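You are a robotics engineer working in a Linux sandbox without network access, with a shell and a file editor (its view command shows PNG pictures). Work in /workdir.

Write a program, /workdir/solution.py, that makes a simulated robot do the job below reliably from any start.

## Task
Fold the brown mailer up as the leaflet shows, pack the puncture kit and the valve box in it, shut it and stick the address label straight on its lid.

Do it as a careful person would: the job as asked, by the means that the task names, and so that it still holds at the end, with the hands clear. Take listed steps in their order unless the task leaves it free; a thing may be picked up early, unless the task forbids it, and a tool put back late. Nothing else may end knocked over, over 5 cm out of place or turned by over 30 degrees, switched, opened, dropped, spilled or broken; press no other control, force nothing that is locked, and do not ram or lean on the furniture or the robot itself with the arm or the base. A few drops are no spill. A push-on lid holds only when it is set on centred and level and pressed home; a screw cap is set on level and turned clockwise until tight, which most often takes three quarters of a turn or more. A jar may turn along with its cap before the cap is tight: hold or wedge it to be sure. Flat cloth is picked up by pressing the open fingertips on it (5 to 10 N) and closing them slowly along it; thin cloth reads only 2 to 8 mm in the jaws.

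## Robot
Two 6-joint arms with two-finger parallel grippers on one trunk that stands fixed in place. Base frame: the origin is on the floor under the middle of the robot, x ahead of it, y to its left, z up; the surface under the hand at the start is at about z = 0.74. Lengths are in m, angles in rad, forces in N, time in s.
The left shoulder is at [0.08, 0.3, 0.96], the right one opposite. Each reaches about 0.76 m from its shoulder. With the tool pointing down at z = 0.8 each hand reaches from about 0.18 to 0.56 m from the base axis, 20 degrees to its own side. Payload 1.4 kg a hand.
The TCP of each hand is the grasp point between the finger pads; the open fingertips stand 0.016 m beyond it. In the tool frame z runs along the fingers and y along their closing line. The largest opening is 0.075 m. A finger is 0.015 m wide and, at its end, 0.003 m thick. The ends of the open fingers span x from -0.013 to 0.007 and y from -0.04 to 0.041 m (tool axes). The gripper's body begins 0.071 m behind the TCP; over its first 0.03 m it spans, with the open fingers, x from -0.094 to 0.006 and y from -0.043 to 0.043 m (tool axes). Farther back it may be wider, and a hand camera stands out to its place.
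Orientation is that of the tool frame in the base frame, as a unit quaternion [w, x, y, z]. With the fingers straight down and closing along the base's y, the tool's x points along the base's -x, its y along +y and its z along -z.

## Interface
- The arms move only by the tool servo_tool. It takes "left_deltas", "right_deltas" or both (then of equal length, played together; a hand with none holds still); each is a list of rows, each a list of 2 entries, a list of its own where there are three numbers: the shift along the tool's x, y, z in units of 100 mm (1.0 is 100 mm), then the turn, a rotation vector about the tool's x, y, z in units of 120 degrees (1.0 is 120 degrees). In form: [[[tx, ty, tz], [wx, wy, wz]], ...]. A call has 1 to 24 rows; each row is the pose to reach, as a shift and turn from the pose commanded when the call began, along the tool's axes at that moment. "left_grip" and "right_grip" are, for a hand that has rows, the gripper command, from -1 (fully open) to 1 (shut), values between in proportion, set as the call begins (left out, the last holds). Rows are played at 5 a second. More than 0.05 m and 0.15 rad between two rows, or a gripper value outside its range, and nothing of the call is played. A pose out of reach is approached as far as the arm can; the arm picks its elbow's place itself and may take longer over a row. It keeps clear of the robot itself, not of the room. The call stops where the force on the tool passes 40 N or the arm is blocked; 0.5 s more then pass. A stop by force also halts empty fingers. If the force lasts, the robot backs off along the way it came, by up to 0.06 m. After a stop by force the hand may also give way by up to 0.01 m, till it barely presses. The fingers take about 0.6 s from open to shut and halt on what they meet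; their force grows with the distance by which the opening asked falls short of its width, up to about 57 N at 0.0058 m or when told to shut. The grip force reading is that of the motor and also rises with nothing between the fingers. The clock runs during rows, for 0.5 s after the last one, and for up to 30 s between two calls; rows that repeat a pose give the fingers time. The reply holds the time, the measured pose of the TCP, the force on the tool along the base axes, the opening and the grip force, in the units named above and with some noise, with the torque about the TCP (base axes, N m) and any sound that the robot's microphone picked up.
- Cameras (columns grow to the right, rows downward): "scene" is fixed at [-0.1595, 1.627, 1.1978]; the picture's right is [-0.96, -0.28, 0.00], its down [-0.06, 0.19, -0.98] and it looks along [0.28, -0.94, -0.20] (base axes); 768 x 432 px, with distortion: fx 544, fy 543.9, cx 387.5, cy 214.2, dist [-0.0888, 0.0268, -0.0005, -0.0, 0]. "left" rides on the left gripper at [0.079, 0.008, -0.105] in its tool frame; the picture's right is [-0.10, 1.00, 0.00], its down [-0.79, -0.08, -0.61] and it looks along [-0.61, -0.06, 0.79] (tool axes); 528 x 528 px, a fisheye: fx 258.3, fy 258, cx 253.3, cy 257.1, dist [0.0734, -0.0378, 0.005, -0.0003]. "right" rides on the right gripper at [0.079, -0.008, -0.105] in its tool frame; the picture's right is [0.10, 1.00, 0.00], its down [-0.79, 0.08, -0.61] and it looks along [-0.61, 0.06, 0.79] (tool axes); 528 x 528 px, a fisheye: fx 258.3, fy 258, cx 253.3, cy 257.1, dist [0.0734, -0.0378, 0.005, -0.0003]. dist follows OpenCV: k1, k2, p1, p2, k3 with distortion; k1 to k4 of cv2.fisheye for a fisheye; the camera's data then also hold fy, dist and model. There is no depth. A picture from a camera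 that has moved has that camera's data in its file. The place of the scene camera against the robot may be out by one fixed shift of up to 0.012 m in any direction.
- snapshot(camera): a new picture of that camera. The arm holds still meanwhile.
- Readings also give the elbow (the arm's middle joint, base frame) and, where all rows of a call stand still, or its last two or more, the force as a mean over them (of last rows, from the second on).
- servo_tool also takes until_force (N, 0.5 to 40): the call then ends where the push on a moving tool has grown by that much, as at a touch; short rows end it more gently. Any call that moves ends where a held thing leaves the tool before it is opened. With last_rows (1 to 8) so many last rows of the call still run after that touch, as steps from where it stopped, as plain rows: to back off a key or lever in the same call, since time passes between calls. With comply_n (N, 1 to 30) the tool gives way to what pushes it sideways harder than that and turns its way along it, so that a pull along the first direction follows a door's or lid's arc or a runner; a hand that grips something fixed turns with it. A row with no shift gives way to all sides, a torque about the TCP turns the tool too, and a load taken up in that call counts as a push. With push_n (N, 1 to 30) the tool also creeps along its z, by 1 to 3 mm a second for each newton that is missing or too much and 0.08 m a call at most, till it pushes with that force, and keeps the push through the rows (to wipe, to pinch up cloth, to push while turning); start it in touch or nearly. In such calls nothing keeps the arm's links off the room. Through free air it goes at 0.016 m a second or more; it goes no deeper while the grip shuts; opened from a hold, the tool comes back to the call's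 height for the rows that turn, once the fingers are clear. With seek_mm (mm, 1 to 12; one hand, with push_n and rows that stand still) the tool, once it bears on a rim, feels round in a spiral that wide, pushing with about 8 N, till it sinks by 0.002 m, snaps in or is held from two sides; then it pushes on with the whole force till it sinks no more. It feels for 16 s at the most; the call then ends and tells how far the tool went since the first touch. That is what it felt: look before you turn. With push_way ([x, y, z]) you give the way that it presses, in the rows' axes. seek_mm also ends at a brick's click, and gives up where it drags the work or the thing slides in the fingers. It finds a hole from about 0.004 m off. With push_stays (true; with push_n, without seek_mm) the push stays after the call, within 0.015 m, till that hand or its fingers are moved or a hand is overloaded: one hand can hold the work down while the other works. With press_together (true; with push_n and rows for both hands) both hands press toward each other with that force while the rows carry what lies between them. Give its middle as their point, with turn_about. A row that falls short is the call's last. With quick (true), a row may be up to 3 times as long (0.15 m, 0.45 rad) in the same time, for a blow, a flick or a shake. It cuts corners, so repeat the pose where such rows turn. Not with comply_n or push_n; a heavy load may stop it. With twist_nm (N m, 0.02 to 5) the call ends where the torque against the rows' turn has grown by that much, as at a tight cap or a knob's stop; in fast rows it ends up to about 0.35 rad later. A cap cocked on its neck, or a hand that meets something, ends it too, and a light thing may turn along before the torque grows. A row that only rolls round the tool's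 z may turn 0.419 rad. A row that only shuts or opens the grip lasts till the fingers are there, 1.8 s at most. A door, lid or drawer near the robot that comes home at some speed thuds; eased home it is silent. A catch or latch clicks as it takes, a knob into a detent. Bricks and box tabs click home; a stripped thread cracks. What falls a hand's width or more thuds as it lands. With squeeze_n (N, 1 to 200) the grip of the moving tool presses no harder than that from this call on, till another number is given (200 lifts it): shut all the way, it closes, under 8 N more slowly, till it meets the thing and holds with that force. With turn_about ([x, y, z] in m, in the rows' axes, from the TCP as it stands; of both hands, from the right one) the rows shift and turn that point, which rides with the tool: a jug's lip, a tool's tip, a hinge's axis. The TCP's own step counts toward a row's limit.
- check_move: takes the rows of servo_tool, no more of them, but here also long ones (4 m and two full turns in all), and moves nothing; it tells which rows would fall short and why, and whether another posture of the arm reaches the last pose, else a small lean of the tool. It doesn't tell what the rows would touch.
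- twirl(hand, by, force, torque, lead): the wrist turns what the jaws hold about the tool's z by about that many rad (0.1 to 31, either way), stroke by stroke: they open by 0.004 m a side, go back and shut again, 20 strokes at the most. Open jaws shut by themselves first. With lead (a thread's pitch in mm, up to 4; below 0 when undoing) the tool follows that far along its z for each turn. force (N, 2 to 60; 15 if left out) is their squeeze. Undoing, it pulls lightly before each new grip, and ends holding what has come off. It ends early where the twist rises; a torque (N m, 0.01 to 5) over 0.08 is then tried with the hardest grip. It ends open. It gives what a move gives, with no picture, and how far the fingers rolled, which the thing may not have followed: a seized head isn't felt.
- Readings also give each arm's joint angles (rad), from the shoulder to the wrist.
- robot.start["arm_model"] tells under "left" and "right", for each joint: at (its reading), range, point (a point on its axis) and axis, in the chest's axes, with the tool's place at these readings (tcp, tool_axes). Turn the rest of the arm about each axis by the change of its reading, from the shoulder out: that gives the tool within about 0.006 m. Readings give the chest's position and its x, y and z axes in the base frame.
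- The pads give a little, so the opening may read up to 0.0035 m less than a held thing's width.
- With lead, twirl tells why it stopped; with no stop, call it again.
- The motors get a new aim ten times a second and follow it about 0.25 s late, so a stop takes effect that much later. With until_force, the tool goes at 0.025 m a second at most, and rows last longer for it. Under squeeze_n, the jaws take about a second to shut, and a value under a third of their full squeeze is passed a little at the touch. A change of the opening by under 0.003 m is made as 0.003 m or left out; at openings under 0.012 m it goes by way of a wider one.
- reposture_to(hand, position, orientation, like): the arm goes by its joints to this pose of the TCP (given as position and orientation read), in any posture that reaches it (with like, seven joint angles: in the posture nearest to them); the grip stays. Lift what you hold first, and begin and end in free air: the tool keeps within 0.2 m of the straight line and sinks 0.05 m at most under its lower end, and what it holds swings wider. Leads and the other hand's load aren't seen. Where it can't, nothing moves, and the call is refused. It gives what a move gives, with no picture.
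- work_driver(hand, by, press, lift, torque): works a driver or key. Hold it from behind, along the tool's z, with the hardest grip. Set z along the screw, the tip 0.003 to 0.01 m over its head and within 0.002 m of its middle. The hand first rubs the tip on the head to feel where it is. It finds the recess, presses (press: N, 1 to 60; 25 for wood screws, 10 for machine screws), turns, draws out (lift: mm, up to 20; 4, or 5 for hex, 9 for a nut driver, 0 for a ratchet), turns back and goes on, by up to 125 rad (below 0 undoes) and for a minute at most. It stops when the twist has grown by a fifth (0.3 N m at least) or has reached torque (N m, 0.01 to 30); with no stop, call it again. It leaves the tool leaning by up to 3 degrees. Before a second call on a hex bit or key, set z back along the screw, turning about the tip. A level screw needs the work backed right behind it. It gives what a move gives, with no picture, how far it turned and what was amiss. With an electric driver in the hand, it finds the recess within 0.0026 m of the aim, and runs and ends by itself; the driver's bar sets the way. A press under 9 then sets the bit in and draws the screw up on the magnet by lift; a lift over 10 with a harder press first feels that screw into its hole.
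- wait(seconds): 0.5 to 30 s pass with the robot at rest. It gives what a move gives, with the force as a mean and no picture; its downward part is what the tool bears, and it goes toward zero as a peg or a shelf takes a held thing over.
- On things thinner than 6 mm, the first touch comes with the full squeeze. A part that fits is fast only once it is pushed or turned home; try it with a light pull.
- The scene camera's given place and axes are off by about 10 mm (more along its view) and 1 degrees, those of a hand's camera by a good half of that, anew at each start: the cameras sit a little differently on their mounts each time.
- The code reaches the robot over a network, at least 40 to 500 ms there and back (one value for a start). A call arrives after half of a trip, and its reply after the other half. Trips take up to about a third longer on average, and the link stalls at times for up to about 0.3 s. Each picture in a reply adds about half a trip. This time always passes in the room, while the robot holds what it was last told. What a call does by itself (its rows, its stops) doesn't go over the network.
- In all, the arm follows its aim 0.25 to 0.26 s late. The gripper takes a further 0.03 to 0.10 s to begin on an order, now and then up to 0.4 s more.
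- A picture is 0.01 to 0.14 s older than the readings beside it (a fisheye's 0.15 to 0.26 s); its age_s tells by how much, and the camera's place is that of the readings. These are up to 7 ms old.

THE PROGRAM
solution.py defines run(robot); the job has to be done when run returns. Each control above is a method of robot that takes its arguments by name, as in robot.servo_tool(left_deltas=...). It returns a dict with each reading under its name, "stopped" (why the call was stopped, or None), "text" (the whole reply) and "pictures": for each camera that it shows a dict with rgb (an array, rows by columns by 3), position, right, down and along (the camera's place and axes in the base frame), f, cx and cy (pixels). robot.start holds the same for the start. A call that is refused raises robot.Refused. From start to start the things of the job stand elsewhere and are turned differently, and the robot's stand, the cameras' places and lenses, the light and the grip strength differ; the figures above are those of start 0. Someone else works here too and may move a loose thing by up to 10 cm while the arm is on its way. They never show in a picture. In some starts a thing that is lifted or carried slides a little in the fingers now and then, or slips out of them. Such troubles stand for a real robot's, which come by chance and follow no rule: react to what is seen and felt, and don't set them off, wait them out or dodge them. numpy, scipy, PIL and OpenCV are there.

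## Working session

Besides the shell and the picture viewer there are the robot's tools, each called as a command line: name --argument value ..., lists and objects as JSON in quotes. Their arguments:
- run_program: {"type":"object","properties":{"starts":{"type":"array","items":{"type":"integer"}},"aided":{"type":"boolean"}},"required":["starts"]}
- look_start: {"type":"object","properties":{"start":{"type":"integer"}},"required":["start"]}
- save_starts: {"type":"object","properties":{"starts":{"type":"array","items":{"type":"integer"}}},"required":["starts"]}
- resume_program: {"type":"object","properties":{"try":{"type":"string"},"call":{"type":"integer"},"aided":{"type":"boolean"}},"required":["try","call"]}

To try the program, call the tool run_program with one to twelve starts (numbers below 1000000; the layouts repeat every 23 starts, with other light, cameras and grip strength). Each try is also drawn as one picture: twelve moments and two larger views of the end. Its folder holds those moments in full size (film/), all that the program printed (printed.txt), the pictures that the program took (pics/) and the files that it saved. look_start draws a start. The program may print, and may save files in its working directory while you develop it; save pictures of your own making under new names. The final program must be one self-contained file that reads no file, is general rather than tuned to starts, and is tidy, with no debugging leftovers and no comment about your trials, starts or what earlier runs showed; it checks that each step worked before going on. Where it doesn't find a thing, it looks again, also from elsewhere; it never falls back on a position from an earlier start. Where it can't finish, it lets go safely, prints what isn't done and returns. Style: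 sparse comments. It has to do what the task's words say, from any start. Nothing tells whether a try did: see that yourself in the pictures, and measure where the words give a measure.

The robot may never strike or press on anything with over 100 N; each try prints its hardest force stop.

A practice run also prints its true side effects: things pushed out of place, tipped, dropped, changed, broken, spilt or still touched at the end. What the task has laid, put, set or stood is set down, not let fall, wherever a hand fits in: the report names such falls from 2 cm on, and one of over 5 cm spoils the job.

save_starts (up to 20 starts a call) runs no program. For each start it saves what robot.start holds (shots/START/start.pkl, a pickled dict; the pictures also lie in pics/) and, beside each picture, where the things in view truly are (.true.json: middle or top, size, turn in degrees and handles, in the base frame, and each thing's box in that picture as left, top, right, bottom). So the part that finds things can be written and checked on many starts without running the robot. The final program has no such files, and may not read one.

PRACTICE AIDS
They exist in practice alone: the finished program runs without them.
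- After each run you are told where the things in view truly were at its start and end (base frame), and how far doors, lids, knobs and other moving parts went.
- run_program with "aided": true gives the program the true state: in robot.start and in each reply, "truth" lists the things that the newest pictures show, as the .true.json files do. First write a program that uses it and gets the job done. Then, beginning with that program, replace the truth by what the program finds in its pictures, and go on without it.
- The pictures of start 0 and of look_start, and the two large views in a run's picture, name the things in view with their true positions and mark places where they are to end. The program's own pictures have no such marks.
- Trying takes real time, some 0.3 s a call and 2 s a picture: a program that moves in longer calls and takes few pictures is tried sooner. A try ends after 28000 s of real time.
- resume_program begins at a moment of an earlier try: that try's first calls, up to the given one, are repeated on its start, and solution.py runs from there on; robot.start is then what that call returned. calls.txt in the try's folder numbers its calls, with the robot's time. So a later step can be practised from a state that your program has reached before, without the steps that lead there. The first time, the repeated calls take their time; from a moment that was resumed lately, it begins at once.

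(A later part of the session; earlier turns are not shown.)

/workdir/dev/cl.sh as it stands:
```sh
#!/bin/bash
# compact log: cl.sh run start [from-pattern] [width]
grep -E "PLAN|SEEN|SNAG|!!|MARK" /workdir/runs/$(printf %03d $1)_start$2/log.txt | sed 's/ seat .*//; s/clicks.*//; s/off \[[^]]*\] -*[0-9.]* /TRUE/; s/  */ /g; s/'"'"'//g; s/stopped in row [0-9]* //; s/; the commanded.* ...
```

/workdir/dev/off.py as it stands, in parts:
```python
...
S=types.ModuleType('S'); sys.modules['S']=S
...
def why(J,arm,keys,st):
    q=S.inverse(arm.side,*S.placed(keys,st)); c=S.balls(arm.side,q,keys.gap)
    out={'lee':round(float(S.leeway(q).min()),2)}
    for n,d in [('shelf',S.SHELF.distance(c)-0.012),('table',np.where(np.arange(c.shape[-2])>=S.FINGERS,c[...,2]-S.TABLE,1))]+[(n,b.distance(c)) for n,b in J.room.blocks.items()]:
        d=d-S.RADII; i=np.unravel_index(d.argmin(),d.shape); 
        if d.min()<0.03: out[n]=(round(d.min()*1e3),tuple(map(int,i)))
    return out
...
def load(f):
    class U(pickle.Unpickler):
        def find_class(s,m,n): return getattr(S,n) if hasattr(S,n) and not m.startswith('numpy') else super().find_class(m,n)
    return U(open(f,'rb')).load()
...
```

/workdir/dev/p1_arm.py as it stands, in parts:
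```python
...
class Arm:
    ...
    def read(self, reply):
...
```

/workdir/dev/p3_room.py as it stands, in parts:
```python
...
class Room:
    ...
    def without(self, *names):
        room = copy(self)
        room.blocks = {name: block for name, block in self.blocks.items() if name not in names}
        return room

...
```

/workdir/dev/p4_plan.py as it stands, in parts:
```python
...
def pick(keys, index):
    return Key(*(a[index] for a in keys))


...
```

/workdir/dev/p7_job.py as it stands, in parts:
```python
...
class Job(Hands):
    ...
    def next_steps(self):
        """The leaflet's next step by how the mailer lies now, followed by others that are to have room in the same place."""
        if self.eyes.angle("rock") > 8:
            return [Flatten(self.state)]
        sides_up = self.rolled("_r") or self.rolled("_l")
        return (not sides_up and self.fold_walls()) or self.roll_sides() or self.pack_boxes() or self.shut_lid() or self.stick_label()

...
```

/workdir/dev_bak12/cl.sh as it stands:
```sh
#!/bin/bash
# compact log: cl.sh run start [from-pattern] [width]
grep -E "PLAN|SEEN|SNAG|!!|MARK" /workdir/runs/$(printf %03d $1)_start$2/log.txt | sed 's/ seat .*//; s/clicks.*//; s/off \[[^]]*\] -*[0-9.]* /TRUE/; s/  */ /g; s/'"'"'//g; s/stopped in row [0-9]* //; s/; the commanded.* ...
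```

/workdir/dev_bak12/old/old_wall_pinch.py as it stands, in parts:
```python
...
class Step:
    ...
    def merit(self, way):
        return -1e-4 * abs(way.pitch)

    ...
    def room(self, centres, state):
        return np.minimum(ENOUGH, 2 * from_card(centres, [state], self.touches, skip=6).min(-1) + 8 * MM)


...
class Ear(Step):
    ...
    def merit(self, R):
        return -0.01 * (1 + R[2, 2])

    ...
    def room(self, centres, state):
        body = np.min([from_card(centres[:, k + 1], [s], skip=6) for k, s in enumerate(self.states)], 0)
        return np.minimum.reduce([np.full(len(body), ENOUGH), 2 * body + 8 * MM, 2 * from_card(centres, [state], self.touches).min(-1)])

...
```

```bash
cd /workdir/dev; cat p4_plan.py; cat p3_room.py
```

```text
# ---------------------------------------------------------------- choosing how to do a step

# A fingertip pose in the mailer's frame, with the jaws' gap and the force to exert.
Key = namedtuple("Key", "tip R gap push")
Plan = namedtuple("Plan", "score step arm way seat")
TILTS = np.array([tool(*a) for a in product(range(0, 360, 30), (-20, 0, 20, 40), (-45, -30, -15, 0, 15, 30, 45))])
TURNS = np.arccos(np.clip((np.einsum("aij,bij->ab", TILTS, TILTS) - 1) / 2, -1, 1))
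ENOUGH = 0.02


def stacked(keys):
    return Key(*map(np.array, zip(*keys)))


def pick(keys, index):
    return Key(*(a[index] for a in keys))


def placed(key, pose):
    """The key's fingertip pose in the room, for a mailer at pose (x, y, yaw)."""
    turn = rz(pose[..., 2])
    return apply(turn, key.tip) + pose[..., :3] * vec(1, 1, 0) + TABLE * UP, turn @ key.R


def stylus(point, R, push=(0, 0, 0)):
    """The shut fingers with their lowest corner at point (mm)."""
    corner = -6 * np.tanh(20 * R[..., 2:, 0]) * R[..., 0]
    return Key((np.asarray(point) - corner) * MM, R, 0.0, wrench(push))


def bent(state, **angles):
    state = state.copy()
    for name, angle in angles.items():
        state[2 + INDEX[name]] = rad(angle)
    return state


def local_shape(state):
    return Shape(np.r_[0, 0, 0, state[3:]])


def from_card(centres, states, without=(), skip=0):
    """Room between balls in the mailer's frame and the card in any of the states; skip leaves the fingertips out."""
    keep = np.flatnonzero((np.arange(centres.shape[-2]) >= FINGERS) | (np.arange(centres.shape[-2]) % (FINGERS // 2) >= skip))
    points = centres[..., keep, :] + TABLE * UP
    near = np.min([card_distance(local_shape(state), points, without) for state in states], 0)
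    return (np.minimum(near, points[..., 2] - TABLE) - RADII[keep]).min(-1)


def ease_at(room, arm, keys, pose):
    """The room that an arm has at the keys, and the balls that it fills, and the same with its links where they are commanded to."""
    q = inverse(arm.side, *placed(keys, pose))
    told = q + joint_loads(arm.side, q, keys.push @ rz(-pose[..., 2])) * (1 / STIFFNESS + FLEX)
    centres, as_told = balls(arm.side, q, keys.gap), balls(arm.side, told, keys.gap)
    ease = np.minimum.reduce([0.1 * leeway(q), 0.1 * leeway(told) + 0.01, room.free(centres),
                              (SHELF.distance(as_told) - SHELF_MARGIN - RADII).min(-1)])
    return ease, centres, np.where(LINK[:, None], as_told, centres)


def links_from_card(centres, state, pose):
    return (card_distance(Shape(np.r_[pose[:3], state[3:]]), centres[..., LINK, :]) - RADII[LINK]).min(-1)


class Step:
    """One piece of work: the ways to go about it, the keys of each, and how the other hand may hold the mailer."""
    hold, angle, after = None, None, {}
    # The room that it wants, and poses of the mailer (x, y, yaw in degrees) near which it tends to have it.
    need, spots = 0.016, [(0.42, 0.04, -90)]

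    @property
    def title(self):
        return f"{type(self).__name__.lower()} {self.name}"

    def offer(self, ways, keys, states, merit, choices=60):
        """Keep the ways for which the mailer itself leaves most room; each key goes with a state of the mailer."""
        best = np.argsort(-merit)[:min(choices, (merit > 0).sum() + 1)]
        self.ways, self.keys, self.states, self.merit = [ways[k] for k in best], pick(keys, best), states, merit[best]

    def ease(self, room, arm, keys, pose):
        ease, centres, as_told = ease_at(room, arm, keys, pose)
        links = [links_from_card(centres[:, k], state, pose) for k, state in enumerate(self.states)]
        return np.minimum(ease, np.transpose(links)), as_told

    def candidates(self, room, arm, pose):
        ease, centres = self.ease(room, arm, self.keys, pose)
        return [(min(e, ENOUGH, m) + 0.1 * (min(e, 0.05) + m), arm, *rest)
                for e, m, *rest in zip(ease.min(1), self.merit, self.ways, centres)]

    def best(self, room, pose, least=-1):
        """The plan with most room; below least, its score is only an upper bound."""
        found = [way for arm in room.body.arms for way in self.candidates(room, arm, pose)]
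        best, seats = Plan(-1, self, None, None, None), {}
        for score, arm, way, worker in sorted([(room.swayed(f[0]), *f[1:]) for f in found], key=lambda f: -f[0])[:10]:
            seat = None
            if self.hold and score > max(best.score, least):
                if arm not in seats:
                    seats[arm] = self.hold.seats(room, room.other(arm), pose, self.states[::2])
                some, ease, centres = seats[arm]
                ease = room.swayed(np.min([ease] + [apart(centres, pose) for pose in worker], 0))
                seat = self.hold.ways[some[ease.argmax()]]
                score = min(score, min(ease.max(), ENOUGH) + 0.2 * ease.max())
            if score > best.score:
                best = Plan(score, self, arm, way, seat)
        return best

    def perform(self, job, arm, way, seat):
        holder = job.room.other(arm)
        job.park(arm if self.hold else holder)
        if self.hold:
            self.hold.take(job, holder, seat)
        self.do(job, arm, way, seat)
        job.eyes.expect(10, **self.after)
        if self.hold:
            job.park(arm)
            self.hold.release(job, holder, seat)


class Either:
    """Steps that do the same; whichever has most room is taken."""

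    def __init__(self, *steps):
        self.steps, self.title, self.need, self.spots = steps, steps[0].title, steps[0].need, steps[0].spots

    def best(self, room, pose, least=-1):
        return max((step.best(room, pose, least) for step in self.steps), key=lambda plan: plan.score)


class Hold(Step):
    """Ways for a hand to keep the mailer in place; the last key of each is the one that is held."""

    def seats(self, room, arm, pose, states):
        ease, centres, as_told = ease_at(room, arm, self.keys, pose)
        ease = np.minimum(ease.min(1), self.merit)
        some = np.argsort(-ease)[:250]
        links = [links_from_card(centres[some, -1], state, pose) for state in states]
        return some, np.min([ease[some]] + links, 0), as_told[some, -1]


# ---------------------------------------------------------------- where to put the mailer

GRID = np.stack(np.meshgrid(np.arange(0.27, 0.64, 0.015), np.arange(-0.245, 0.36, 0.015), rad(np.arange(-180, 180, 7.5)),
                            indexing="ij"), -1)


def wrap(angle):
    return (angle + np.pi) % (2 * np.pi) - np.pi


def between(a, b, count):
    step = b - a
    step[2] = wrap(step[2])
    return a + np.linspace(0, 1, count)[:, None] * step


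def travel(a, b):
    return norm((b - a)[..., :2]) + 0.15 * np.abs(wrap((b - a)[..., 2]))


def lack_of_room(steps, room, pose, enough=np.inf):
    """By how much the tightest of the steps falls short; the reckoning ends once that passes enough."""
    lack = -np.inf
    for step in steps:
        if lack < enough:
            lack = max(lack, step.need - step.best(room, pose, step.need - enough).score)
    return lack


class Floor:
    """The poses to which the mailer, folded as it is, can be slid without meeting anything."""

    def __init__(self, room, state):
        self.room, self.start = room, state[:3]
        shape, outside = local_shape(state), np.ones((400, 400), np.uint8)
        for R, t, outline in zip(shape.R, shape.t, OUTLINES):
            cv2.fillConvexPoly(outside, np.int32(np.round((outline @ R[:2, :2].T + t[:2]) / (2 * MM) + 200)), 0)
        self.field = cv2.distanceTransform(outside, cv2.DIST_L2, 5) * 2 * MM
        self.feet = vec(*product((-0.083, 0.083), (-0.062, 0.062), [0]), shape.at("back", 0, 116) * vec(1, 1, 0))
        self.things = np.vstack([block.outline() for block in room.blocks.values()] + [vec(0.1, 0, 0)])
        self.poses = np.vstack([GRID.reshape(-1, 3), self.start])
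        clear = np.concatenate([self.clearance(part) for part in np.array_split(self.poses, 20)])
        index = np.arange(len(self.poses) - 1).reshape(GRID.shape[:3])
        near = np.flatnonzero(travel(self.start, self.poses) < 0.03)
        pairs = [(index[1:], index[:-1]), (index[:, 1:], index[:, :-1]), (index, np.roll(index, 1, 2)),
                 (near, np.full_like(near, len(self.poses) - 1))]
        a, b = (np.concatenate([pair[k].ravel() for pair in pairs]) for k in (0, 1))
        tight = np.minimum(clear[a], clear[b])
        a, b, tight = (v[tight > min(0.012, clear[-1] - 2 * MM)] for v in (a, b, tight))
        cost = (travel(self.poses[a], self.poses[b]) + 1e-6) * (1 + 200 * np.maximum(0.025 - tight, 0))
        self.cost, self.before = dijkstra(coo_matrix((cost, (a, b)), (len(clear),) * 2), False, len(clear) - 1, True)
        self.cost[:-1][clear[:-1] < 0.014] = np.inf

    def distance(self, poses, points):
        """From the card, with the mailer at each pose, to the nearest of the points."""
        local = (points - poses[..., None, :]) @ rz(poses[..., 2])
        cells = np.clip(np.round(local[..., :2] / (2 * MM) + 200).astype(int), 0, 399)
        return self.field[cells[..., 1], cells[..., 0]].min(-1)

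    def clearance(self, poses):
        feet = self.feet @ rz(-poses[..., 2]) + poses[..., None, :]
        return np.minimum(self.distance(poses, self.things), self.room.on_table(feet).min(-1) + 0.01)

    def way_to(self, goal):
        """Poses along a way to the goal, in as few straight slides as may be."""
        stops = [np.where(np.isfinite(self.cost), travel(goal, self.poses), np.inf).argmin()]
        while self.before[stops[-1]] >= 0:
            stops.append(self.before[stops[-1]])
        stops, way = self.poses[stops], [self.start]
        while len(stops) > 1:
            for k, stop in enumerate(stops[:-1]):
                leg = between(way[-1], stop, int(travel(way[-1], stop) / 0.008) + 2)
                if self.clearance(leg).min() > min(self.clearance(stops[k:]).min(), 0.025) - 3 * MM:
                    break
            way, stops = way + list(leg[1:]), stops[:k + 1]
        return np.array(way)

    def place_for(self, steps):
        """A pose at which the steps have room, or the roomiest found; poses near one that fails are tried late."""
        spots = np.array(steps[0].spots) * (1, 1, rad(1))
        doubt = 0.3 * self.cost + travel(self.poses[:, None], spots).min(1)
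        best = lack_of_room(steps, self.room, self.start), self.start
        for tries in range(150):
            k = doubt.argmin()
            if best[0] <= max(tries - 25, 0) * 0.08 * MM or not np.isfinite(doubt[k]):
                break
            lack = lack_of_room(steps, self.room, self.poses[k], best[0])
            log("    try", self.poses[k] * (1e3, 1e3, deg(1)), "lack %.1f" % (lack * 1e3))  # DEV
            if lack < max(best[0] - MM, 1e-9):
                best = lack, self.poses[k]
            doubt += (0.02 + 5 * min(lack, 0.02)) * np.exp(-(travel(self.poses, self.poses[k]) / 0.05) ** 2)
        return best[1]


# ---------------------------------------------------------------- keeping clear

# Balls (x, y, z, radius) in mm from the fingertip, in the tool's axes.
FINGER_BALLS = vec((0, 2, -4, 4), (0, 3, -15, 6), (-10, 3, -22, 6), (-2, 6, -32, 8), (-20, 5, -36, 7), (-4, 10, -50, 10),
                   (-22, 9, -52, 9), (-40, 6, -50, 8), (-6, 13, -72, 13), (-30, 13, -72, 13), (-55, 10, -70, 11),
                   (-72, 8, -72, 9), (-87, 6, -76, 7))
BODY_BALLS = vec(*[(x, y, -102, 16) for x in (-79, -56, -32, -9) for y in (-28, 0, 28)],
                 (0, 0, -141, 11), (30, 0, -139, 13), (60, 0, -137, 14), (91, 0, -135, 22),
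                 (-44, 0, -135, 29), (-44, 0, -160, 29), (-44, 0, -185, 29))
RADII = np.r_[FINGER_BALLS[:, 3], FINGER_BALLS[:, 3], BODY_BALLS[:, 3], 31, 31, 30, 40, [38] * 5, 50, 30, 20] * MM
FINGERS = 2 * len(FINGER_BALLS)
LINK = np.arange(len(RADII)) >= FINGERS + len(BODY_BALLS) - 4
# The robot keeps its own links farther apart than it does its hands.
KEEP_OFF = np.r_[0.009 * LINK[:-3], 0.02, 0.025, 0.03]
WIDE = 0.075


def hand_balls(tip, R, gap):
    finger = FINGER_BALLS[:, :3] * MM
    local = np.vstack([finger, finger * vec(1, -1, 1), BODY_BALLS[:, :3] * MM])
    local = local + np.multiply.outer(gap, np.outer(np.repeat([0.5, -0.5, 0], [len(finger)] * 2 + [len(BODY_BALLS)]), (0, 1, 0)))
    return tip[..., None, :] + local @ np.swapaxes(R, -1, -2)


def balls(side, q, gap):
    """Centres of the balls that cover a hand and its forearm."""
    points, axes, R = chain(side, q)
    shoulder, elbow, knuckle, wrist = (points[..., k, None, :] for k in (1, 2, 3, 4))
    motor = wrist + side * axes[..., 4, None, :] * vec([0.04], [0.068]) + 0.1 * (knuckle - wrist)
    bow = np.cross(axes[..., 2, None, :], elbow - knuckle) * vec(0, 0.03, 0.06, 0.06, 0.06, 0.04, 0)[:, None]
    return np.concatenate([hand_balls(points[..., 5, :] + R @ HAND, R, gap), motor, (wrist + knuckle) / 2,
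                           knuckle + (elbow - knuckle) * np.linspace(0, 1, 7)[:, None] + bow,
                           elbow + (shoulder - elbow) * vec([0.25], [0.5])], -2)


class Block:
    """An upright box."""

    def __init__(self, x, y, yaw, size, floor=TABLE):
        self.centre, self.yaw, self.half = vec(x, y, floor + size[2] / 2), yaw, vec(*size) / 2

    def distance(self, points):
        return norm(np.maximum(np.abs((points - self.centre) @ rz(self.yaw)) - self.half, 0))

    @property
    def pose(self):
        return np.r_[self.centre[:2], self.yaw]

    def silhouette(self, eye):
        """Points on the outline as seen from eye, in the block's axes, and the way that each edge runs."""
        facing = (eye - self.centre) @ rz(self.yaw) * vec([1], [-1]) > self.half
        points, ways = [], []
        for k, a, b in product(range(3), (0, 1), (0, 1)):
            i, j = (k + 1) % 3, (k + 2) % 3
            if facing[a, i] != facing[b, j]:
                for t in np.linspace(-0.85, 0.85, int(self.half[k] / (2 * MM))):
                    points.append(np.roll((t, 1 - 2 * a, 1 - 2 * b), k) * self.half)
                    ways.append(np.eye(3)[k])
        return np.array(points), np.array(ways)

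    def trace(self, view, image, least, reaches=(26, 16, 10, 6, 4, 3), height_sd=1.5 * MM):
        """Move the block so that its outline lies where the image falls off. Gives the share of it that matches."""
        start = np.r_[self.centre, self.yaw]
        x, info = start.copy(), np.diag(vec(0.03, 0.03, height_sd, 0.5) ** -2)
        for reach in reaches:
            local, ways = self.silhouette(view.p)

            def pixels(x, ahead=0):
                return view.project(x[:3] + (local + ahead * ways) @ rz(-x[3]))

            normal = unit((pixels(x, MM) - pixels(x)) @ rz(1.571)[:2, :2])
            normal *= np.sign(((pixels(x) - view.project(x[:3])) * normal).sum(1))[:, None]
            steps = np.arange(-reach - 2, reach + 2.1, 0.5)
            line = view.sample(image, pixels(x)[:, None] + normal[:, None] * steps[None, :, None])
            score = (line[:, 1:-5] - line[:, 5:-1]) / 2 + (line[:, :-6] - line[:, 6:]) / 2
            offset, height = peak(score * np.exp(-0.5 * (steps[3:-3] / (1.5 * reach)) ** 2), steps[3:-3])
            target = pixels(x) + normal * offset[:, None]
            seen = view.inside(pixels(x))
            for _ in range(3):
                error = ((pixels(x) - target) * normal).sum(1)
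                J = np.transpose([((pixels(x + d) - target) * normal).sum(1) - error for d in np.eye(4) * 1e-5]) / 1e-5
                weight = seen * (height > least) / (1 + (4 * error / reach) ** 2) / (reach / 2) ** 2
                x -= np.linalg.solve(info + J.T @ (J * weight[:, None]), info @ (x - start) + J.T @ (weight * error))
            self.centre, self.yaw = x[:3].copy(), x[3]
        return np.sum(seen & (height > least) & (np.abs(error) < 1 + 1.2 * MM * norm(J[:, :3]))) / max(seen.sum(), 0.7 * len(seen))

    def outline(self, inset=0):
        corners = vec((1, 1, 0), (-1, 1, 0), (-1, -1, 0), (1, -1, 0)) * (self.half - inset)
        edges = [np.linspace(a, b, int(norm(b - a) / 0.015) + 2) for a, b in zip(corners, np.roll(corners, 1, 0))]
        return self.centre + np.vstack(edges) @ rz(-self.yaw)

    def frame(self):
        return np.vstack([self.outline() + level * self.half * UP for level in (-1, 0, 1)])


SHELF = Block(0, 0, 0, (0.3, 0.84, 0.063), 0.83)
SHELF_MARGIN = 0.024


def card_distance(shape, points, without=()):
    best = np.full(points.shape[:-1], np.inf)
    for k, name in enumerate(NAMES):
        if name not in without:
            local = (points - shape.t[k]) @ shape.R[k]
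            best = np.minimum(best, np.hypot(np.maximum(beyond_outline(k, local[..., :2]), 0), local[..., 2]))
    return best - CARD / 2 * MM


def apart(a, b):
    """Least room between two arms' balls; b may hold several poses."""
    pad = RADII + KEEP_OFF
    b = b.reshape(-1, 3)
    squares = (a * a).sum(-1)[..., None] + (b * b).sum(-1) - 2 * a @ b.T
    return (np.sqrt(np.maximum(squares, 0)) - pad[:, None] - np.resize(pad, len(b))).min((-1, -2))


class Room:
    """What the arms must stay clear of, and ways round it."""
    # By how much chance may sway the choice among plans, so that one that has failed isn't made again.
    whim, chance = 0, np.random.default_rng(0)

    def __init__(self, body, eyes):
        self.body, self.eyes = body, eyes
        self.blocks = {}
        self.table = Block(0.5, 0, 0, (0.7, 1, 0))

    def without(self, *names):
        room = copy(self)
        room.blocks = {name: block for name, block in self.blocks.items() if name not in names}
        return room

    def swayed(self, scores):
        return scores - self.whim * self.chance.random(np.shape(scores))

    def on_table(self, points):
        """How far the points are inside the table's edge."""
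        return (self.table.half - np.abs((points - self.table.centre) @ rz(self.table.yaw)))[..., :2].min(-1)

    def set_off(self, view, hide=True):
        """Mark where the view has bare table behind the mailer, and what other things may hide."""
        view.backdrop = np.zeros_like(view.clear)
        cv2.fillPoly(view.backdrop, [np.int32(view.project(self.table.outline(0.015)))], 1)
        for name, block in [("shelf", SHELF), *self.blocks.items()]:
            view.paint(view.clear if hide and name in ("shelf", "feeder") else view.backdrop, block.frame())
        return view

    def other(self, arm):
        return self.body.arms[arm.side > 0]

    def standing(self, arm):
        return balls(arm.side, np.array([inverse(arm.side, *pose) for pose in (arm.aim, arm.command)]), arm.gap)

    def free(self, centres):
        """Room between the balls and everything but the mailer, the other arm and, for fingers, the table."""
        room = SHELF.distance(centres) - SHELF_MARGIN
        room[..., FINGERS:] = np.minimum(room, centres[..., 2] - TABLE)[..., FINGERS:]
        room[..., 0] = np.minimum(room[..., 0], self.on_table(centres[..., 0, :]) + 0.02 + 10 * np.maximum(centres[..., 0, 2] - TABLE - 8 * MM, 0))
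        for block in self.blocks.values():
            room = np.minimum(room, block.distance(centres))
        return (room - RADII).min(-1)

    def clearance(self, arm, q, gap):
        centres, shapes = balls(arm.side, q, gap), self.eyes.shapes
        near = np.min([centres[..., 2] - TABLE] + [card_distance(shape, centres) for shape in shapes], 0) - RADII
        room = [near.min(-1), self.free(centres), apart(centres, self.standing(self.other(arm)))]
        if arm.cargo is not None:
            tip, R = forward(arm.side, q)
            points = tip[..., None, :] + arm.cargo @ np.swapaxes(R, -1, -2)
            room += [card_distance(shapes[0], points).min(-1)] + [block.distance(points).min(-1) for block in self.blocks.values()]
        return np.min(room, 0)

    def home(self, arm):
        return vec(0.27, 0.34 * arm.side, 0.97), DOWN

    def route(self, arm, goal, gap, margin=0.018, detours=0):
        """Joint angles along a short way to the goal that keeps clear; it may be tight only near its ends."""
        side, poses = arm.side, [arm.aim, goal, self.home(arm)]
        for (tip, R), length in product(poses[:2], (0.03, 0.07, 0.13, 0.22)):
            back = unit((foot(side) - tip) * vec(1, 1, 0))
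            for way in (UP, -R[:, 2], unit(UP + back), unit(UP - self.eyes.shape.R[0][:, 1]), unit(vec(0, side, 0.4)), unit(UP - back)):
                poses.append((tip + length * way, R))
            poses.append((tip + length * UP + 0.3 * length * back, tool(deg(np.arctan2(-back[1], -back[0])), 25)))
        nodes = np.array([inverse(side, *pose) for pose in poses])
        if detours:
            more = nodes[self.chance.integers(2, size=400)] + self.chance.normal(size=(400, 6)) * self.chance.uniform(0.05, 0.45, (400, 1))
            nodes = np.vstack([nodes, more[self.clearance(arm, more, gap) > margin][:detours]])
        nodes = np.vstack([nodes[:2], nodes[2:][leeway(nodes[2:]) > 0.03]])
        ends = balls(side, nodes[:2], gap)
        tight = self.clearance(arm, nodes[:2], gap) - 1.5 * MM
        marks = balls(side, nodes, gap)[:, [0, FINGERS - 1, FINGERS + 15, -12]]
        lengths = norm(marks[:, None] - marks[None]).max(-1) + 0.02 * norm(nodes[:, None] - nodes[None])

        def steps(i, j):
            return nodes[i] + np.linspace(0, 1, int(lengths[i, j] / 0.008) + 2)[1:, None] * (nodes[j] - nodes[i])

        def lack(i, j):
            q = steps(i, j)
            gone = norm(balls(side, q, gap)[:, None, :FINGERS] - ends[None, :, :FINGERS]).max(-1)
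            needed = np.minimum(margin, (tight + 0.12 * gone).min(1))
            return max(0, (needed - self.clearance(arm, q, gap)).max())

        queue, reached = [(0, 0, False, [0])], set()
        while True:
            _, cost, checked, way = heappop(queue)
            if way[-1] in reached:
                continue
            if not checked and len(way) > 1:
                cost += 100 * lack(*way[-2:])
                heappush(queue, (cost + lengths[way[-1], 1], cost, True, way))
                continue
            if way[-1] == 1:
                log("   route", way, "cost %.2f" % cost, "tight", tight * 1e3, "DETOUR" * bool(detours))  # DEV
                legs = list(zip(way, way[1:]))
                if not detours and max(lack(*leg) for leg in legs) > 0.008:
                    return self.route(arm, goal, gap, margin, 40)
                return np.vstack([steps(*leg) for leg in legs])
            reached.add(way[-1])
            for j in set(range(len(nodes))) - reached:
                onward = cost + lengths[way[-1], j] + 0.02
                heappush(queue, (onward + lengths[j, 1], onward, False, way + [j]))

    def go(self, arm, tip, R, gap=None, speed=0.14):
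        """Take the hand to a pose through free air, opening it to gap once it is clear of things."""
        def roomy(q):
            return np.minimum(self.clearance(arm, q, arm.gap), self.clearance(arm, q, gap)) > 0.014

        if gap is not None and abs(gap - arm.gap) > 4 * MM and not roomy(inverse(arm.side, *arm.aim)):
            way = self.route(arm, self.home(arm), arm.gap)
            self.body.play({arm: list(zip(*forward(arm.side, way[:roomy(way).argmax() + 1])))}, speed)
        way = self.route(arm, (tip, R), arm.gap if gap is None else gap)
        self.body.play({arm: list(zip(*forward(arm.side, way)))}, speed, None if gap is None else {arm: 1 - 2 * gap / WIDE})
```

```bash
cd /workdir/dev; for s in 0 1 4 13 14; do echo "== $s"; ./cl.sh 79 $s . 260 | tail -8; done
```

```text
== 0
cal@31 aside puncture kit 5 Prise front 21.8 r =>  0.98 [ 346.9 93.6 -104.6] {front: 9} TRUE{} 
m1@49 aside puncture kit 5 Tilt back -17.5 l
== 1
m10@281 Carry 30.0  =>  0.86 [ 408.7 41.5 -112.4] {back: 86, wing_l: 3} TRUE{wing_l: (3, 0)} 
m11@301 Ear back_ear_r 15.1 r =>  0.98 [ 409.5 41.6 -112.5] {back: 81, front_ear_r: 85, back_ear_r: 89, wing_l: 1} TRUE{} 
m12@333 Pinch back_ear_l 15.3 l =>  0.98 [ 408.9 40. -112.3] {back: 92} TRUE{} 
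m13@350 aside valve box 6 |SNAG Moved valve box =>  0.93 [ 409.2 40.5 -112.5] {wing_r: 2} TRUE{} 
m14@362 aside valve box 6 =>  0.91 [ 408.7 40.6 -112.5] {back: 89, lid: 3} TRUE{lid: (3, 0), wing_r: (3, 0)} 
m15@389 Pinch tuck 28.8 r =>  0.95 [ 412.3 40.2 -112.6] {back: 82, lid: -1, wing_l: 0} TRUE{top_l: (-2, 0)} 
m16@407 Carry 30.0  =>  0.96 [417.9 38.7 -90.5] {} TRUE{} 
m17@426 Roll inner_r -15.9 r
== 4
m12@313 aside puncture kit 5 =>  0.98 [419. 40.6 -89.4] {} TRUE{inner_r: (3, 0)} 
m13@339 Carry 30.0  =>  0.94 [356.1 115. -89.7] {} TRUE{top_r: (-3, 0), inner_r: (3, 0)} 
m14@356 Ear back_ear_r 17.1 r =>  0.97 [356.6 115.8 -89.6] {back: 78, back_ear_r: 88} TRUE{} 
m15@388 Pinch back_ear_r 9.9 r =>  0.96 [362.3 117.6 -92.7] {back: 91, lid: 1, back_ear_r: 84} TRUE{} 
m16@409 aside puncture kit 3 =>  0.97 [361.6 117.4 -92.7] {} TRUE{top_r: (-4, 0)} 
m17@436 Roll inner_r 14.4 r | !! (right hand): the held thing left the tool | !! (right hand): the held thing left the tool | !! (right hand): the force on the tool passed its limit at 40 N (the readings are from after the stop) |SNAG Snag (right hand): the fo
 =>  0.72 [ 66. 115.3 159. ] {front: 80, back: 89, front_ear_l: 30} TRUE{front: (80, 89), back: (89, 86), back_ear_r: (84, 90), outer_r: (2, 90), top_r: (-3, 77), inner_r: (3, 103), front_ear_l: (30, 89)} 
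m18@502 Ear front_ear_l -58.9 l
== 13
m12@334 aside valve box 6 =>  0.94 [ 417. 61.1 -111.6] {} TRUE{} 
m13@368 Carry 30.0  =>  0.96 [420.7 158. -90.5] {} TRUE{} 
m14@386 Roll inner_r 21.2 r | !! None [heard: click, click] =>  0.89 [417.8 160.3 -88.8] {front: 90, outer_r: 90, top_r: 90, inner_r: 90} TRUE{lid: (-2, 1), top_r: (90, 82), inner_r: (90, 98)} 
m15@438 Seat top_r 25.3 l =>  0.95 [417.7 161.3 -88.8] {} TRUE{lid: (-2, 1), top_r: (90, 93), inner_r: (90, 86)} 
m16@453 Roll inner_l 21.7 l | !! None [heard: click, click] =>  0.96 [411.3 167. -87.8] {front_ear_l: 90, outer_l: 90, top_l: 90, inner_l: 90} TRUE{top_r: (90, 93), inner_r: (90, 86), top_l: (90, 81)} 
m17@502 Seat top_l 26.4 l =>  0.94 [409.7 167.4 -87.5] {} TRUE{top_r: (90, 93), inner_r: (90, 86), top_l: (90, 81)} 
m18@516 Carry 30.0  =>  0.95 [417.2 13. -88.7] {} TRUE{top_r: (90, 93), inner_r: (90, 86), top_l: (90, 81), inner_l: (90, 98)} 
m19@535 Pack puncture kit -
== 14
m12@312 Ear back_ear_r 16.0 r =>  0.89 [356.6 68.5 -97.9] {back_ear_r: 85} TRUE{top_r: (-3, 0)} 
m13@342 Carry 30.0  =>  0.98 [416.9 158.9 -90.4] {} TRUE{top_r: (-3, 0)} 
m14@360 Roll inner_r 21.7 r | !! (right hand): the held thing left the tool | !! None [heard: click, click] =>  0.93 [416.4 158.9 -89.9] {front: 90, back: 90, lid: -3, front_ear_r: 90, back_ear_r: 90, outer_r: 90, top_r: 90, inner_r: 90, wing_r: -1} TRUE{lid: 
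m15@419 Seat top_r 25.3 l =>  0.95 [415.4 158.2 -90. ] {} TRUE{lid: (-4, -1), top_r: (90, 93), inner_r: (90, 86)} 
m16@433 Roll inner_l 20.1 l | !! None [heard: click, click] =>  0.97 [414.3 158.2 -89.5] {lid: -1, back_ear_l: 90, outer_l: 90, top_l: 90, inner_l: 90} TRUE{top_r: (90, 93), inner_r: (90, 86), top_l: (90, 81), inner_l: (90, 98)} 
m17@481 Seat top_l 26.3 l =>  0.96 [414. 157.7 -89.4] {} TRUE{top_r: (90, 93), inner_r: (90, 86), top_l: (90, 82)} 
m18@495 Carry 30.0  =>  0.96 [ 418.8 115.5 -104.5] {} TRUE{top_r: (90, 93), inner_r: (90, 86), top_l: (90, 82), inner_l: (90, 97)} 
m19@516 Pack puncture kit -
```

```bash
cd /workdir/dev; grep -n "^class \|^def " p5_steps.py; sed -n '/^class Move/,/^class Crease/p' p5_steps.py
```

```text
5:class Side:
19:def sides(out, alongs, pitches=(-20, -10, 0, 10, 20, 30)):
23:def slack(key):
27:def with_parts(name):
31:class Press(Hold):
49:class Pinch(Hold):
100:def handle(states, force=0):
104:def on_side_wall(states):
108:class Slide:
167:class Carry:
189:class Prise(Step):
226:def finger_skin():
236:def spring_back(angle):
240:def strain(ease):
244:def easiest_paths(ease, turning):
261:class Fold(Step):
374:class Front(Fold):
386:class Tilt(Fold):
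399:class Flatten(Step):
419:class Back(Fold):
430:class Ear(Fold):
448:class Wing(Fold):
460:class Roll(Step):
535:class Seat(Step):
555:class Move(Step):
633:class Pack(Move):
641:class Crease(Pinch):
667:class Shut(Step):
727:class Dab(Step):
750:class Label(Step):
class Move(Step):
    """A small box is taken by its long sides and set down at one of the spots (centre, axes, cost), given in the mailer's frame."""
    need, LIFT = 0.008, 19

    def __init__(self, state, name, block, spots, height, pitches):
        self.name, self.block, self.height = name, block, height
        self.lying = self.spot(state, *block.pose)
        ways = list(product(spots, (0, 180), pitches, (0, -12)))
        keys = stacked([stacked([self.at_start(way, 50), self.at_start(way), self.at_end(way, height), self.at_end(way, wider=8)]) for way in ways])
        room = 6 * MM + 2 * from_card(hand_balls(*keys[:3]), [state], skip=3).min(1)
        self.offer(ways, keys, [state] * 4, np.minimum(room, 0.03) - [way[0][2] - 1e-4 * way[3] for way in ways], len(ways))

    @staticmethod
    def spot(state, x, y, yaw, cost=0):
        return rz(-state[2]) @ vec(x - state[0], y - state[1], 8 * MM), rz(yaw - state[2]), cost

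    def key(self, way, centre, R, gap, push=0):
        pitch, along = way[2:]
        return Key(centre + R @ vec(along, 0, 6 * np.sin(rad(abs(pitch))) - 6) * MM, R @ tool(0, pitch), gap, wrench(-push * UP))

    def at_start(self, way, lift=0):
        return self.key(way, self.lying[0] + lift * MM * UP, self.lying[1] @ rz(rad(way[1])), WIDE)

    def at_end(self, way, lift=0, wider=0, push=0):
        centre, R, _ = way[0]
        return self.key(way, centre + lift * MM * (UP - R[:, 0] / 5), R, 2 * self.block.half[1] + wider * MM, push)

    def best(self, room, pose, least=-1):
        return super().best(room.without(self.name), pose, least)

    def sight(self, job, view):
        """Find the box in a view from close by; it is to be where it is believed."""
        block, believed = find_box([view], self.name, job.room.table), job.room.blocks[self.name]
        if block is None:
            raise Missing(self.name)
        block.yaw = believed.yaw + wrap(2 * (block.yaw - believed.yaw)) / 2
        job.room.blocks[self.name] = block
        log("  sight", self.name, (block.pose - believed.pose) * (1e3, 1e3, deg(1)))  # DEV
        if travel(block.pose, believed.pose) > 0.03:
            raise Moved(self.name)
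        self.block, self.lying = block, self.spot(job.state, *block.pose)

    def in_hand(self, job, arm, way, gripped):
        """The way, corrected for where along the jaws the box now sits; gripped is the view when they shut on it."""
        view, block = job.eyes.view(arm, cargo=True), copy(self.block)
        view.p, view.R = gripped.p, gripped.R
        share = block.trace(view, box_colour(view, self.name), 0.05, (20, 12, 8, 5, 3), 2 * MM)
        slid = (block.centre - self.block.centre) @ rz(self.block.yaw + rad(way[1]))[:, 0] / MM
        log("  in hand", share, slid)  # DEV
        if abs(arm.gap - 2 * block.half[1]) > 8 * MM:
            raise Missing(self.name)
        return way[:3] + (way[3] - slid * (share > 0.5),)

    def do(self, job, arm, way, seat):
        self.sight(job, job.approach(arm, self.at_start(way, 50)))
        job.follow(arm, [self.at_start(way, 30)], 0.04)
        job.body.settle(arm)
        job.follow(arm, [self.at_start(way)], 0.04)
        job.body.settle(arm)
        job.squeeze(arm, 9)
        if abs(arm.gap - 2 * self.block.half[1]) > 6 * MM:
            raise Missing(self.name)
        gripped = job.eyes.view(arm)
        arm.cargo, arm.taken = (job.room.blocks.pop(self.name).frame() - arm.aim[0]) @ arm.aim[1], arm.aim
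        job.follow(arm, [self.at_start(way, self.LIFT)], 0.04, 1)
        job.bring(arm, self.at_end(way, self.height), 0.14)
        way = self.in_hand(job, arm, way, gripped)
        job.follow(arm, [self.at_end(way, self.height - 5)], 0.03, 1)
        job.body.settle(arm, within=1.5 * MM)
        job.follow(arm, [self.at_end(way, 10), self.at_end(way, push=2)], 0.04, 1)
        job.unclasp(arm, arm.gap / MM + 9)
        centre, R = placed(Key(*way[0][:2], 0, 0), job.state)
        job.room.blocks[self.name] = Block(*centre[:2], np.arctan2(R[1, 0], R[0, 0]), 2 * self.block.half)
        job.follow(arm, [self.at_end(way, max(self.height, 50), 9)], 0.05)
        job.unclasp(arm, 75)
        self.sight(job, job.eyes.view(arm))


class Pack(Move):
    """A box goes into one half of the mailer, the hand leaning off the side wall and the lid."""
    spots = [(0.42, 0.08, -90)]

    def __init__(self, state, name, block, x):
        super().__init__(state, name, block, [(vec(x, 6, 15) * MM, rz(np.pi / 2) @ rx(rad(-10 * np.sign(x))), 0)], 80, (20, 25, 30, 35))


class Crease(Pinch):
```

```bash
cd /workdir/dev; cat off.py; cat /workdir/tmp/t7.py; cat /workdir/tmp/ed.py; cat x_common.py
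```

```text
# offline helpers: load solution as module with a fake robot
import pickle,sys,os,json,glob,time,types
os.chdir('/workdir/tmp')
S=types.ModuleType('S'); sys.modules['S']=S
exec(compile(open('/workdir/solution.py').read(),'solution.py','exec'),S.__dict__)
np=S.np
S.log=print
def truth(n):
    T={}
    for f in glob.glob(f'/workdir/shots/{n}/**/*.true.json',recursive=True):
        d=json.load(open(f))
        for t in (d if isinstance(d,list) else d['things']): T[t['name']]=t
    return T
def job(n,true=True):
    r=types.SimpleNamespace(start=pickle.load(open(f'/workdir/shots/{n}/start.pkl','rb')))
    J=S.Job(r); T=truth(n)
    if true:
        t=T['address label']; T['label feeder']=dict(centre=np.array(t['centre'])+S.rz(np.radians(t['yaw']))@[0,0.026,0],yaw=t['yaw'])
        t=T['brown mailer']; J.eyes.moved(0.003,1,(t['centre'][0],t['centre'][1],np.radians(t['yaw'])))
        for name,key,size in (("feeder","label feeder",(0.125,0.125,0.08)),("kit","puncture kit",(0.095,0.05,0.016)),("valves","valve box",(0.085,0.045,0.016))):
            if key in T: J.room.blocks[name]=S.Block(*T[key]['centre'][:2],np.radians(T[key]['yaw']),size)
    return J,T
def why(J,arm,keys,st):
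    q=S.inverse(arm.side,*S.placed(keys,st)); c=S.balls(arm.side,q,keys.gap)
    out={'lee':round(float(S.leeway(q).min()),2)}
    for n,d in [('shelf',S.SHELF.distance(c)-0.012),('table',np.where(np.arange(c.shape[-2])>=S.FINGERS,c[...,2]-S.TABLE,1))]+[(n,b.distance(c)) for n,b in J.room.blocks.items()]:
        d=d-S.RADII; i=np.unravel_index(d.argmin(),d.shape); 
        if d.min()<0.03: out[n]=(round(d.min()*1e3),tuple(map(int,i)))
    return out
def ckpt(run,name):
    import io
    class U(pickle.Unpickler):
        def find_class(s,m,n): return getattr(S,n) if hasattr(S,n) and not m.startswith('numpy') else super().find_class(m,n)
    c,J,T,l=U(open(glob.glob(f'/workdir/runs/{run:03d}_*/{name}.pkl')[0],'rb')).load()
    S.J,S.B,S.E=J,J.body,J.eyes; S.TRUTH.update(T)
    return J
def load(f):
    class U(pickle.Unpickler):
        def find_class(s,m,n): return getattr(S,n) if hasattr(S,n) and not m.startswith('numpy') else super().find_class(m,n)
    return U(open(f,'rb')).load()
def wake(v):
    v.rgb=v.rgb.astype(np.float32)
    if not hasattr(v,'clear'): v.clear=np.ones((528,528),np.uint8); v.blot(v.arms[0],v.arms[1]+0.0005)
    return v
def survey(n):
    views,J,T=load(glob.glob(f'/workdir/runs/*_start{n}/survey.pkl')[-1])
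    S.J,S.B,S.E=J,J.body,J.eyes; S.TRUTH.clear(); S.TRUTH.update(T)
    return [wake(v) for v in views],J,T
exec(open('/workdir/dev/off.py').read())
S.log=lambda *a:None
from collections import Counter
for s,m in ((4,'m11'),(7,'m6'),(5,'m9'),(9,'m26'),(9,'m5')):
    J=load(f'/workdir/runs/078_start{s}/{m}.pkl')[1]; S.J,S.B,S.E=J,J.body,J.eyes
    J.tries=Counter({f'{k.__name__.lower()} {n}':v for (k,n),v in J.tries.items()}); J.done={f'{k.__name__.lower()} {n}' for k,n in J.done}
    t=time.time(); steps=J.next_steps(); plan=steps[0].best(J.room,J.state)
    print(s,m,plan.step.title,'%.1f'%(plan.score*1e3),plan.arm.name,S.describe(plan)[:110],'%.1fs'%(time.time()-t))
    if isinstance(plan.step,S.Fold): print('   F',S.norm(plan.way[0].push[:,0]))
    if s in (7,9):
        g=S.Floor(J.room.without(*S.BOXES),J.state).place_for(steps); print('   goal',g*(1e3,1e3,57.3),[round(x.best(J.room,g).score*1e3,1) for x in steps],'%.1fs'%(time.time()-t))
import os; os.chdir('/workdir/dev')
def sub(f,a,b,new):
    s=open(f).read(); assert s.count(a)==1,(f,a,s.count(a)); i=s.index(a); j=s.index(b,i) if b else len(s)
    open(f,'w').write(s[:i]+new+s[j:])
def rep(f,a,b,n=1):
    s=open(f).read(); assert s.count(a)==n,(f,a,s.count(a)); open(f,'w').write(s.replace(a,b))


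RESUME = None
def tilt(R): return "b", np.round(-R[:, 2], 2).tolist(), "cam", np.round(R[:, 0], 2).tolist()
def describe(plan):
    def d(w):
        if w is None: return ""
        if isinstance(w, Key): return f"{np.round(w.tip.reshape(-1, 3)[0] * 1e3)} {hpl(w.R.reshape(-1, 3, 3)[0])}"
        if isinstance(w, tuple) and len(w) == 4 and isinstance(w[0], tuple): return str(w[1:])
        if isinstance(w, tuple) and len(w) == 2 and isinstance(w[0], Key): return " ".join("%d/%d/%d" % hpl(R) for R in w[0].R[::2])
        if isinstance(w, np.ndarray): return str(hpl(w))
        if hasattr(w, "__dict__"): return str([v for k, v in vars(w).items() if np.isscalar(v)])
        return str([d(v) if hasattr(v, "__dict__") else v for v in w])
    return d(plan.way) + " seat " + d(plan.seat)
def hpl(R):
    h, l, p = Rotation.from_matrix(R @ DOWN.T).as_euler("ZXY", degrees=True); return round(h), round(-p), round(l)
def errors(job):
    x = job.eyes.x; t = true_pose() if "brown mailer" in TRUTH else x[:3]
    bad = {k: (round(job.eyes.angle(k)), round(TRUTH[k]["now"])) for k in NAMES[1:] if k in FRESH and abs(job.eyes.angle(k) - TRUTH[k]["now"]) > 2.5}
    return "off", (x[:2] - t[:2]) * 1e3, "%.1f" % deg(wrap(x[2] - t[2])), bad
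def report(job, share, views=()):
    log("  fit %.2f" % share, [int(v.expected.sum()) for v in views], *errors(job))
def sync(job, before, share):
    if TRUTH: peek()
    log("  SEEN %.2f" % share, job.state[:3] * (1e3, 1e3, deg(1)), {k: round(job.eyes.angle(k)) for k, i in list(INDEX.items())[1:] if abs(job.eyes.angle(k) - deg(before[2 + i])) > 2}, *errors(job), "clicks", job.body.clicks)
    true = bent(job.state, **{k: TRUTH[k]["now"] for k in NAMES[1:] if k in TRUTH})
    pickle.dump(dict(sync=true, seen=job.state, before=before, truth=dict(TRUTH)), open("s_%04d.pkl" % CALLS[0], "wb"))
def record(eyes, view, picture):
    if not CALLS[0]: return
    d = {k: v for k, v in vars(view).items() if k not in ("rgb", "arm", "clear", "backdrop")}
    pickle.dump(dict(view=d, side=view.arm.side, mount=view.arm.mount, png=cv2.imencode(".png", np.asarray(picture["rgb"]))[1], clear=np.packbits(view.clear),
                     x=eyes.x, P=eyes.P, truth=dict(TRUTH), fresh=list(FRESH), why=sys._getframe(2).f_code.co_name), open("v_%04d.pkl" % CALLS[0], "wb"))
def peek(camera="scene"):
    B.hear(B.robot.snapshot(camera=camera))
def mark(name):
    J.body.robot = None
    for v in E.lens.values(): v.rgb = None
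    import sys, types
    m = sys.modules.setdefault(Job.__module__, types.ModuleType(Job.__module__))
    for k, v in list(globals().items()):
        if isinstance(v, type) and not hasattr(m, k): setattr(m, k, v)
    pickle.dump((CALLS[0], J, dict(TRUTH), dict(LASTT)), open(name + ".pkl", "wb"))
    J.body.robot = SPY
    log("MARK", name, CALLS[0])
def run(robot):
    global B, E, J, SPY
    SPY = Spy(robot)
    if RESUME:
        import base64, io
        class U(pickle.Unpickler):
            def find_class(s, m, n): return globals()[n] if n in globals() and not m.startswith("numpy") else super().find_class(m, n)
        CALLS[0], J, t, l = U(io.BytesIO(base64.b64decode(RESUME))).load()
        TRUTH.update(t); LASTT.update(l); J.body.robot = SPY
    else:
        J = Job(SPY)
    B, E = J.body, J.eyes
    try: main()
    finally: pickle.dump(REC, open('rec.pkl', 'wb'))
```

```bash
cd /workdir/dev; cat > /workdir/tmp/t8.py <<'EOF'
exec(open('/workdir/dev/off.py').read())
S.log=lambda *a:None
for s,m in ((0,'m1'),(13,'m19'),(14,'m19'),(1,'m17')):
    J=load(f'/workdir/runs/079_start{s}/{m}.pkl')[1]; S.J,S.B,S.E=J,J.body,J.eyes
    st=J.state
    print(s, st[:3]*(1e3,1e3,57.3), {k:(b.pose*(1e3,1e3,57.3)).round().tolist() for k,b in J.room.blocks.items()}, J.goal, J.shifts, J.room.table.pose, J.room.table.half)
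    steps=J.next_steps()
    if s in (13,14):
        p=steps[0]
        for arm in J.body.arms[:1]:
            ease,_=p.ease(J.room.without(p.name),arm,p.keys,st)
            for k,w in enumerate(p.ways): print(arm.name,w[1:],(ease[k]*1e3).round(),round(p.merit[k]*1e3), why(J,arm,S.pick(p.keys,k),st))
EOF
python3 /workdir/tmp/t8.py
```

```text
0 [ 346.9   93.6 -104.6] {'leaflet': [738.0, -196.0, -2.0], 'feeder': [447.0, -124.0, -105.0], 'puncture kit': [233.0, 360.0, 92.0], 'valve box': [435.0, 351.0, 169.0]} None 0 [0.5 0.1 0. ] [0.3 0.6 0. ]
13 [417.2  13.  -88.7] {'leaflet': [679.0, -327.0, -14.0], 'feeder': [331.0, -331.0, -115.0], 'puncture kit': [232.0, 294.0, 170.0], 'valve box': [376.0, 498.0, 29.0]} [ 0.4  0.  -1.6] 1 [ 0.5 -0.   0. ] [0.3 0.6 0. ]
left (0, 25, -12) [-99. -99.  35.  32.] 19 {'lee': -0.99, 'shelf': (22, (1, 12)), 'puncture kit': (10, (1, 14))}
left (180, 25, -12) [-46. -44.  35.  32.] 19 {'lee': -0.01, 'shelf': (-34, (0, 41)), 'puncture kit': (10, (1, 14))}
left (180, 30, 0) [-46. -38.  36.  37.] 19 {'lee': -0.06, 'shelf': (-34, (0, 41)), 'puncture kit': (10, (1, 14))}
left (0, 30, 0) [-100. -100.   36.   37.] 19 {'lee': -1.0, 'shelf': (19, (1, 12)), 'puncture kit': (10, (1, 1))}
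left (0, 30, -12) [-100. -100.   37.   38.] 17 {'lee': -1.0, 'puncture kit': (10, (1, 1))}
left (180, 30, -12) [-46. -38.  37.  38.] 17 {'lee': -0.1, 'shelf': (-34, (0, 41)), 'puncture kit': (10, (1, 14))}
left (180, 35, 0) [-46. -37.  38.  39.] 17 {'lee': -0.15, 'shelf': (-34, (0, 41)), 'puncture kit': (9, (1, 1))}
left (0, 35, 0) [-101. -101.   38.   39.] 17 {'lee': -1.01, 'shelf': (29, (1, 12)), 'puncture kit': (9, (1, 14))}
left (180, 35, -12) [-46. -37.  39.  40.] 16 {'lee': -0.19, 'shelf': (-34, (0, 41)), 'puncture kit': (9, (1, 1))}
left (0, 35, -12) [-101. -101.   39.   40.] 16 {'lee': -1.01, 'puncture kit': (9, (1, 14))}
left (0, 20, -12) [-98. -98.  33.  13.] 13 {'lee': -0.98, 'shelf': (13, (1, 12)), 'puncture kit': (10, (1, 1))}
left (180, 20, -12) [-46. -46.  33.  13.] 13 {'lee': 0.07, 'shelf': (-34, (0, 41)), 'puncture kit': (10, (1, 1))}
left (180, 25, 0) [-46. -44.  34.  19.] 8 {'lee': 0.03, 'shelf': (-34, (0, 41)), 'puncture kit': (10, (1, 14))}
left (0, 25, 0) [-99. -99.  34.  19.] 8 {'lee': -0.99, 'shelf': (10, (1, 12)), 'puncture kit': (10, (1, 1))}
left (0, 20, 0) [-97. -97.  31.   0.] -10 {'lee': -0.97, 'shelf': (1, (1, 12)), 'puncture kit': (10, (1, 1))}
14 [ 418.8  115.5 -104.5] {'leaflet': [656.0, -309.0, -6.0], 'feeder': [379.0, -271.0, -70.0], 'puncture kit': [264.0, 456.0, 11.0], 'valve box': [405.0, 451.0, 21.0]} [ 0.4  0.1 -1.8] 1 [0.5 0.1 0. ] [0.3 0.6 0. ]
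left (0, 25, -12) [-38. -37.  44.  21.] 19 {'lee': 0.35, 'shelf': (-26, (0, 41)), 'puncture kit': (10, (1, 14))}
left (180, 25, -12) [-72. -72.  44.  21.] 19 {'lee': -0.72, 'puncture kit': (10, (1, 1))}
left (180, 30, 0) [-74. -74.  45.  28.] 19 {'lee': -0.74, 'puncture kit': (10, (1, 14))}
left (0, 30, 0) [-37. -29.  45.  28.] 19 {'lee': 0.31, 'shelf': (-25, (0, 41)), 'puncture kit': (10, (1, 1))}
left (0, 30, -12) [-39. -31.  46.  40.] 18 {'lee': 0.27, 'shelf': (-27, (0, 41)), 'puncture kit': (10, (1, 14))}
left (180, 30, -12) [-75. -75.  46.  40.] 18 {'lee': -0.75, 'puncture kit': (10, (1, 1))}
left (180, 35, 0) [-77. -77.  48.  47.] 17 {'lee': -0.77, 'puncture kit': (9, (1, 1)), 'valve box': (25, (1, 41))}
left (0, 35, 0) [-38. -24.  48.  47.] 17 {'lee': 0.23, 'shelf': (-26, (0, 41)), 'puncture kit': (9, (1, 1))}
left (180, 35, -12) [-78. -78.  49.  48.] 16 {'lee': -0.78, 'puncture kit': (9, (1, 1)), 'valve box': (25, (1, 41))}
left (0, 35, -12) [-40. -25.  49.  48.] 16 {'lee': 0.2, 'shelf': (-28, (0, 41)), 'puncture kit': (9, (1, 14))}
left (0, 20, -12) [-36. -36.  41.   2.] 14 {'lee': 0.41, 'shelf': (-24, (1, 41)), 'puncture kit': (10, (1, 14))}
left (180, 20, -12) [-69. -69.  41.   2.] 14 {'lee': -0.69, 'puncture kit': (10, (1, 14))}
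left (180, 25, 0) [-71. -71.  42.   9.] 9 {'lee': -0.71, 'puncture kit': (10, (1, 1))}
left (0, 25, 0) [-35. -35.  42.   9.] 9 {'lee': 0.39, 'shelf': (-23, (0, 41)), 'puncture kit': (10, (1, 14))}
left (0, 20, 0) [-34. -34.  40. -10.] -9 {'lee': 0.4, 'shelf': (-22, (1, 41)), 'puncture kit': (10, (1, 1))}
1 [417.9  38.7 -90.5] {'leaflet': [685.0, -302.0, -4.0], 'feeder': [360.0, -281.0, -80.0], 'puncture kit': [202.0, 388.0, 50.0], 'valve box': [356.0, 500.0, 29.0]} [ 0.4  0.  -1.6] 1 [0.5 0.1 0. ] [0.3 0.6 0. ]
```

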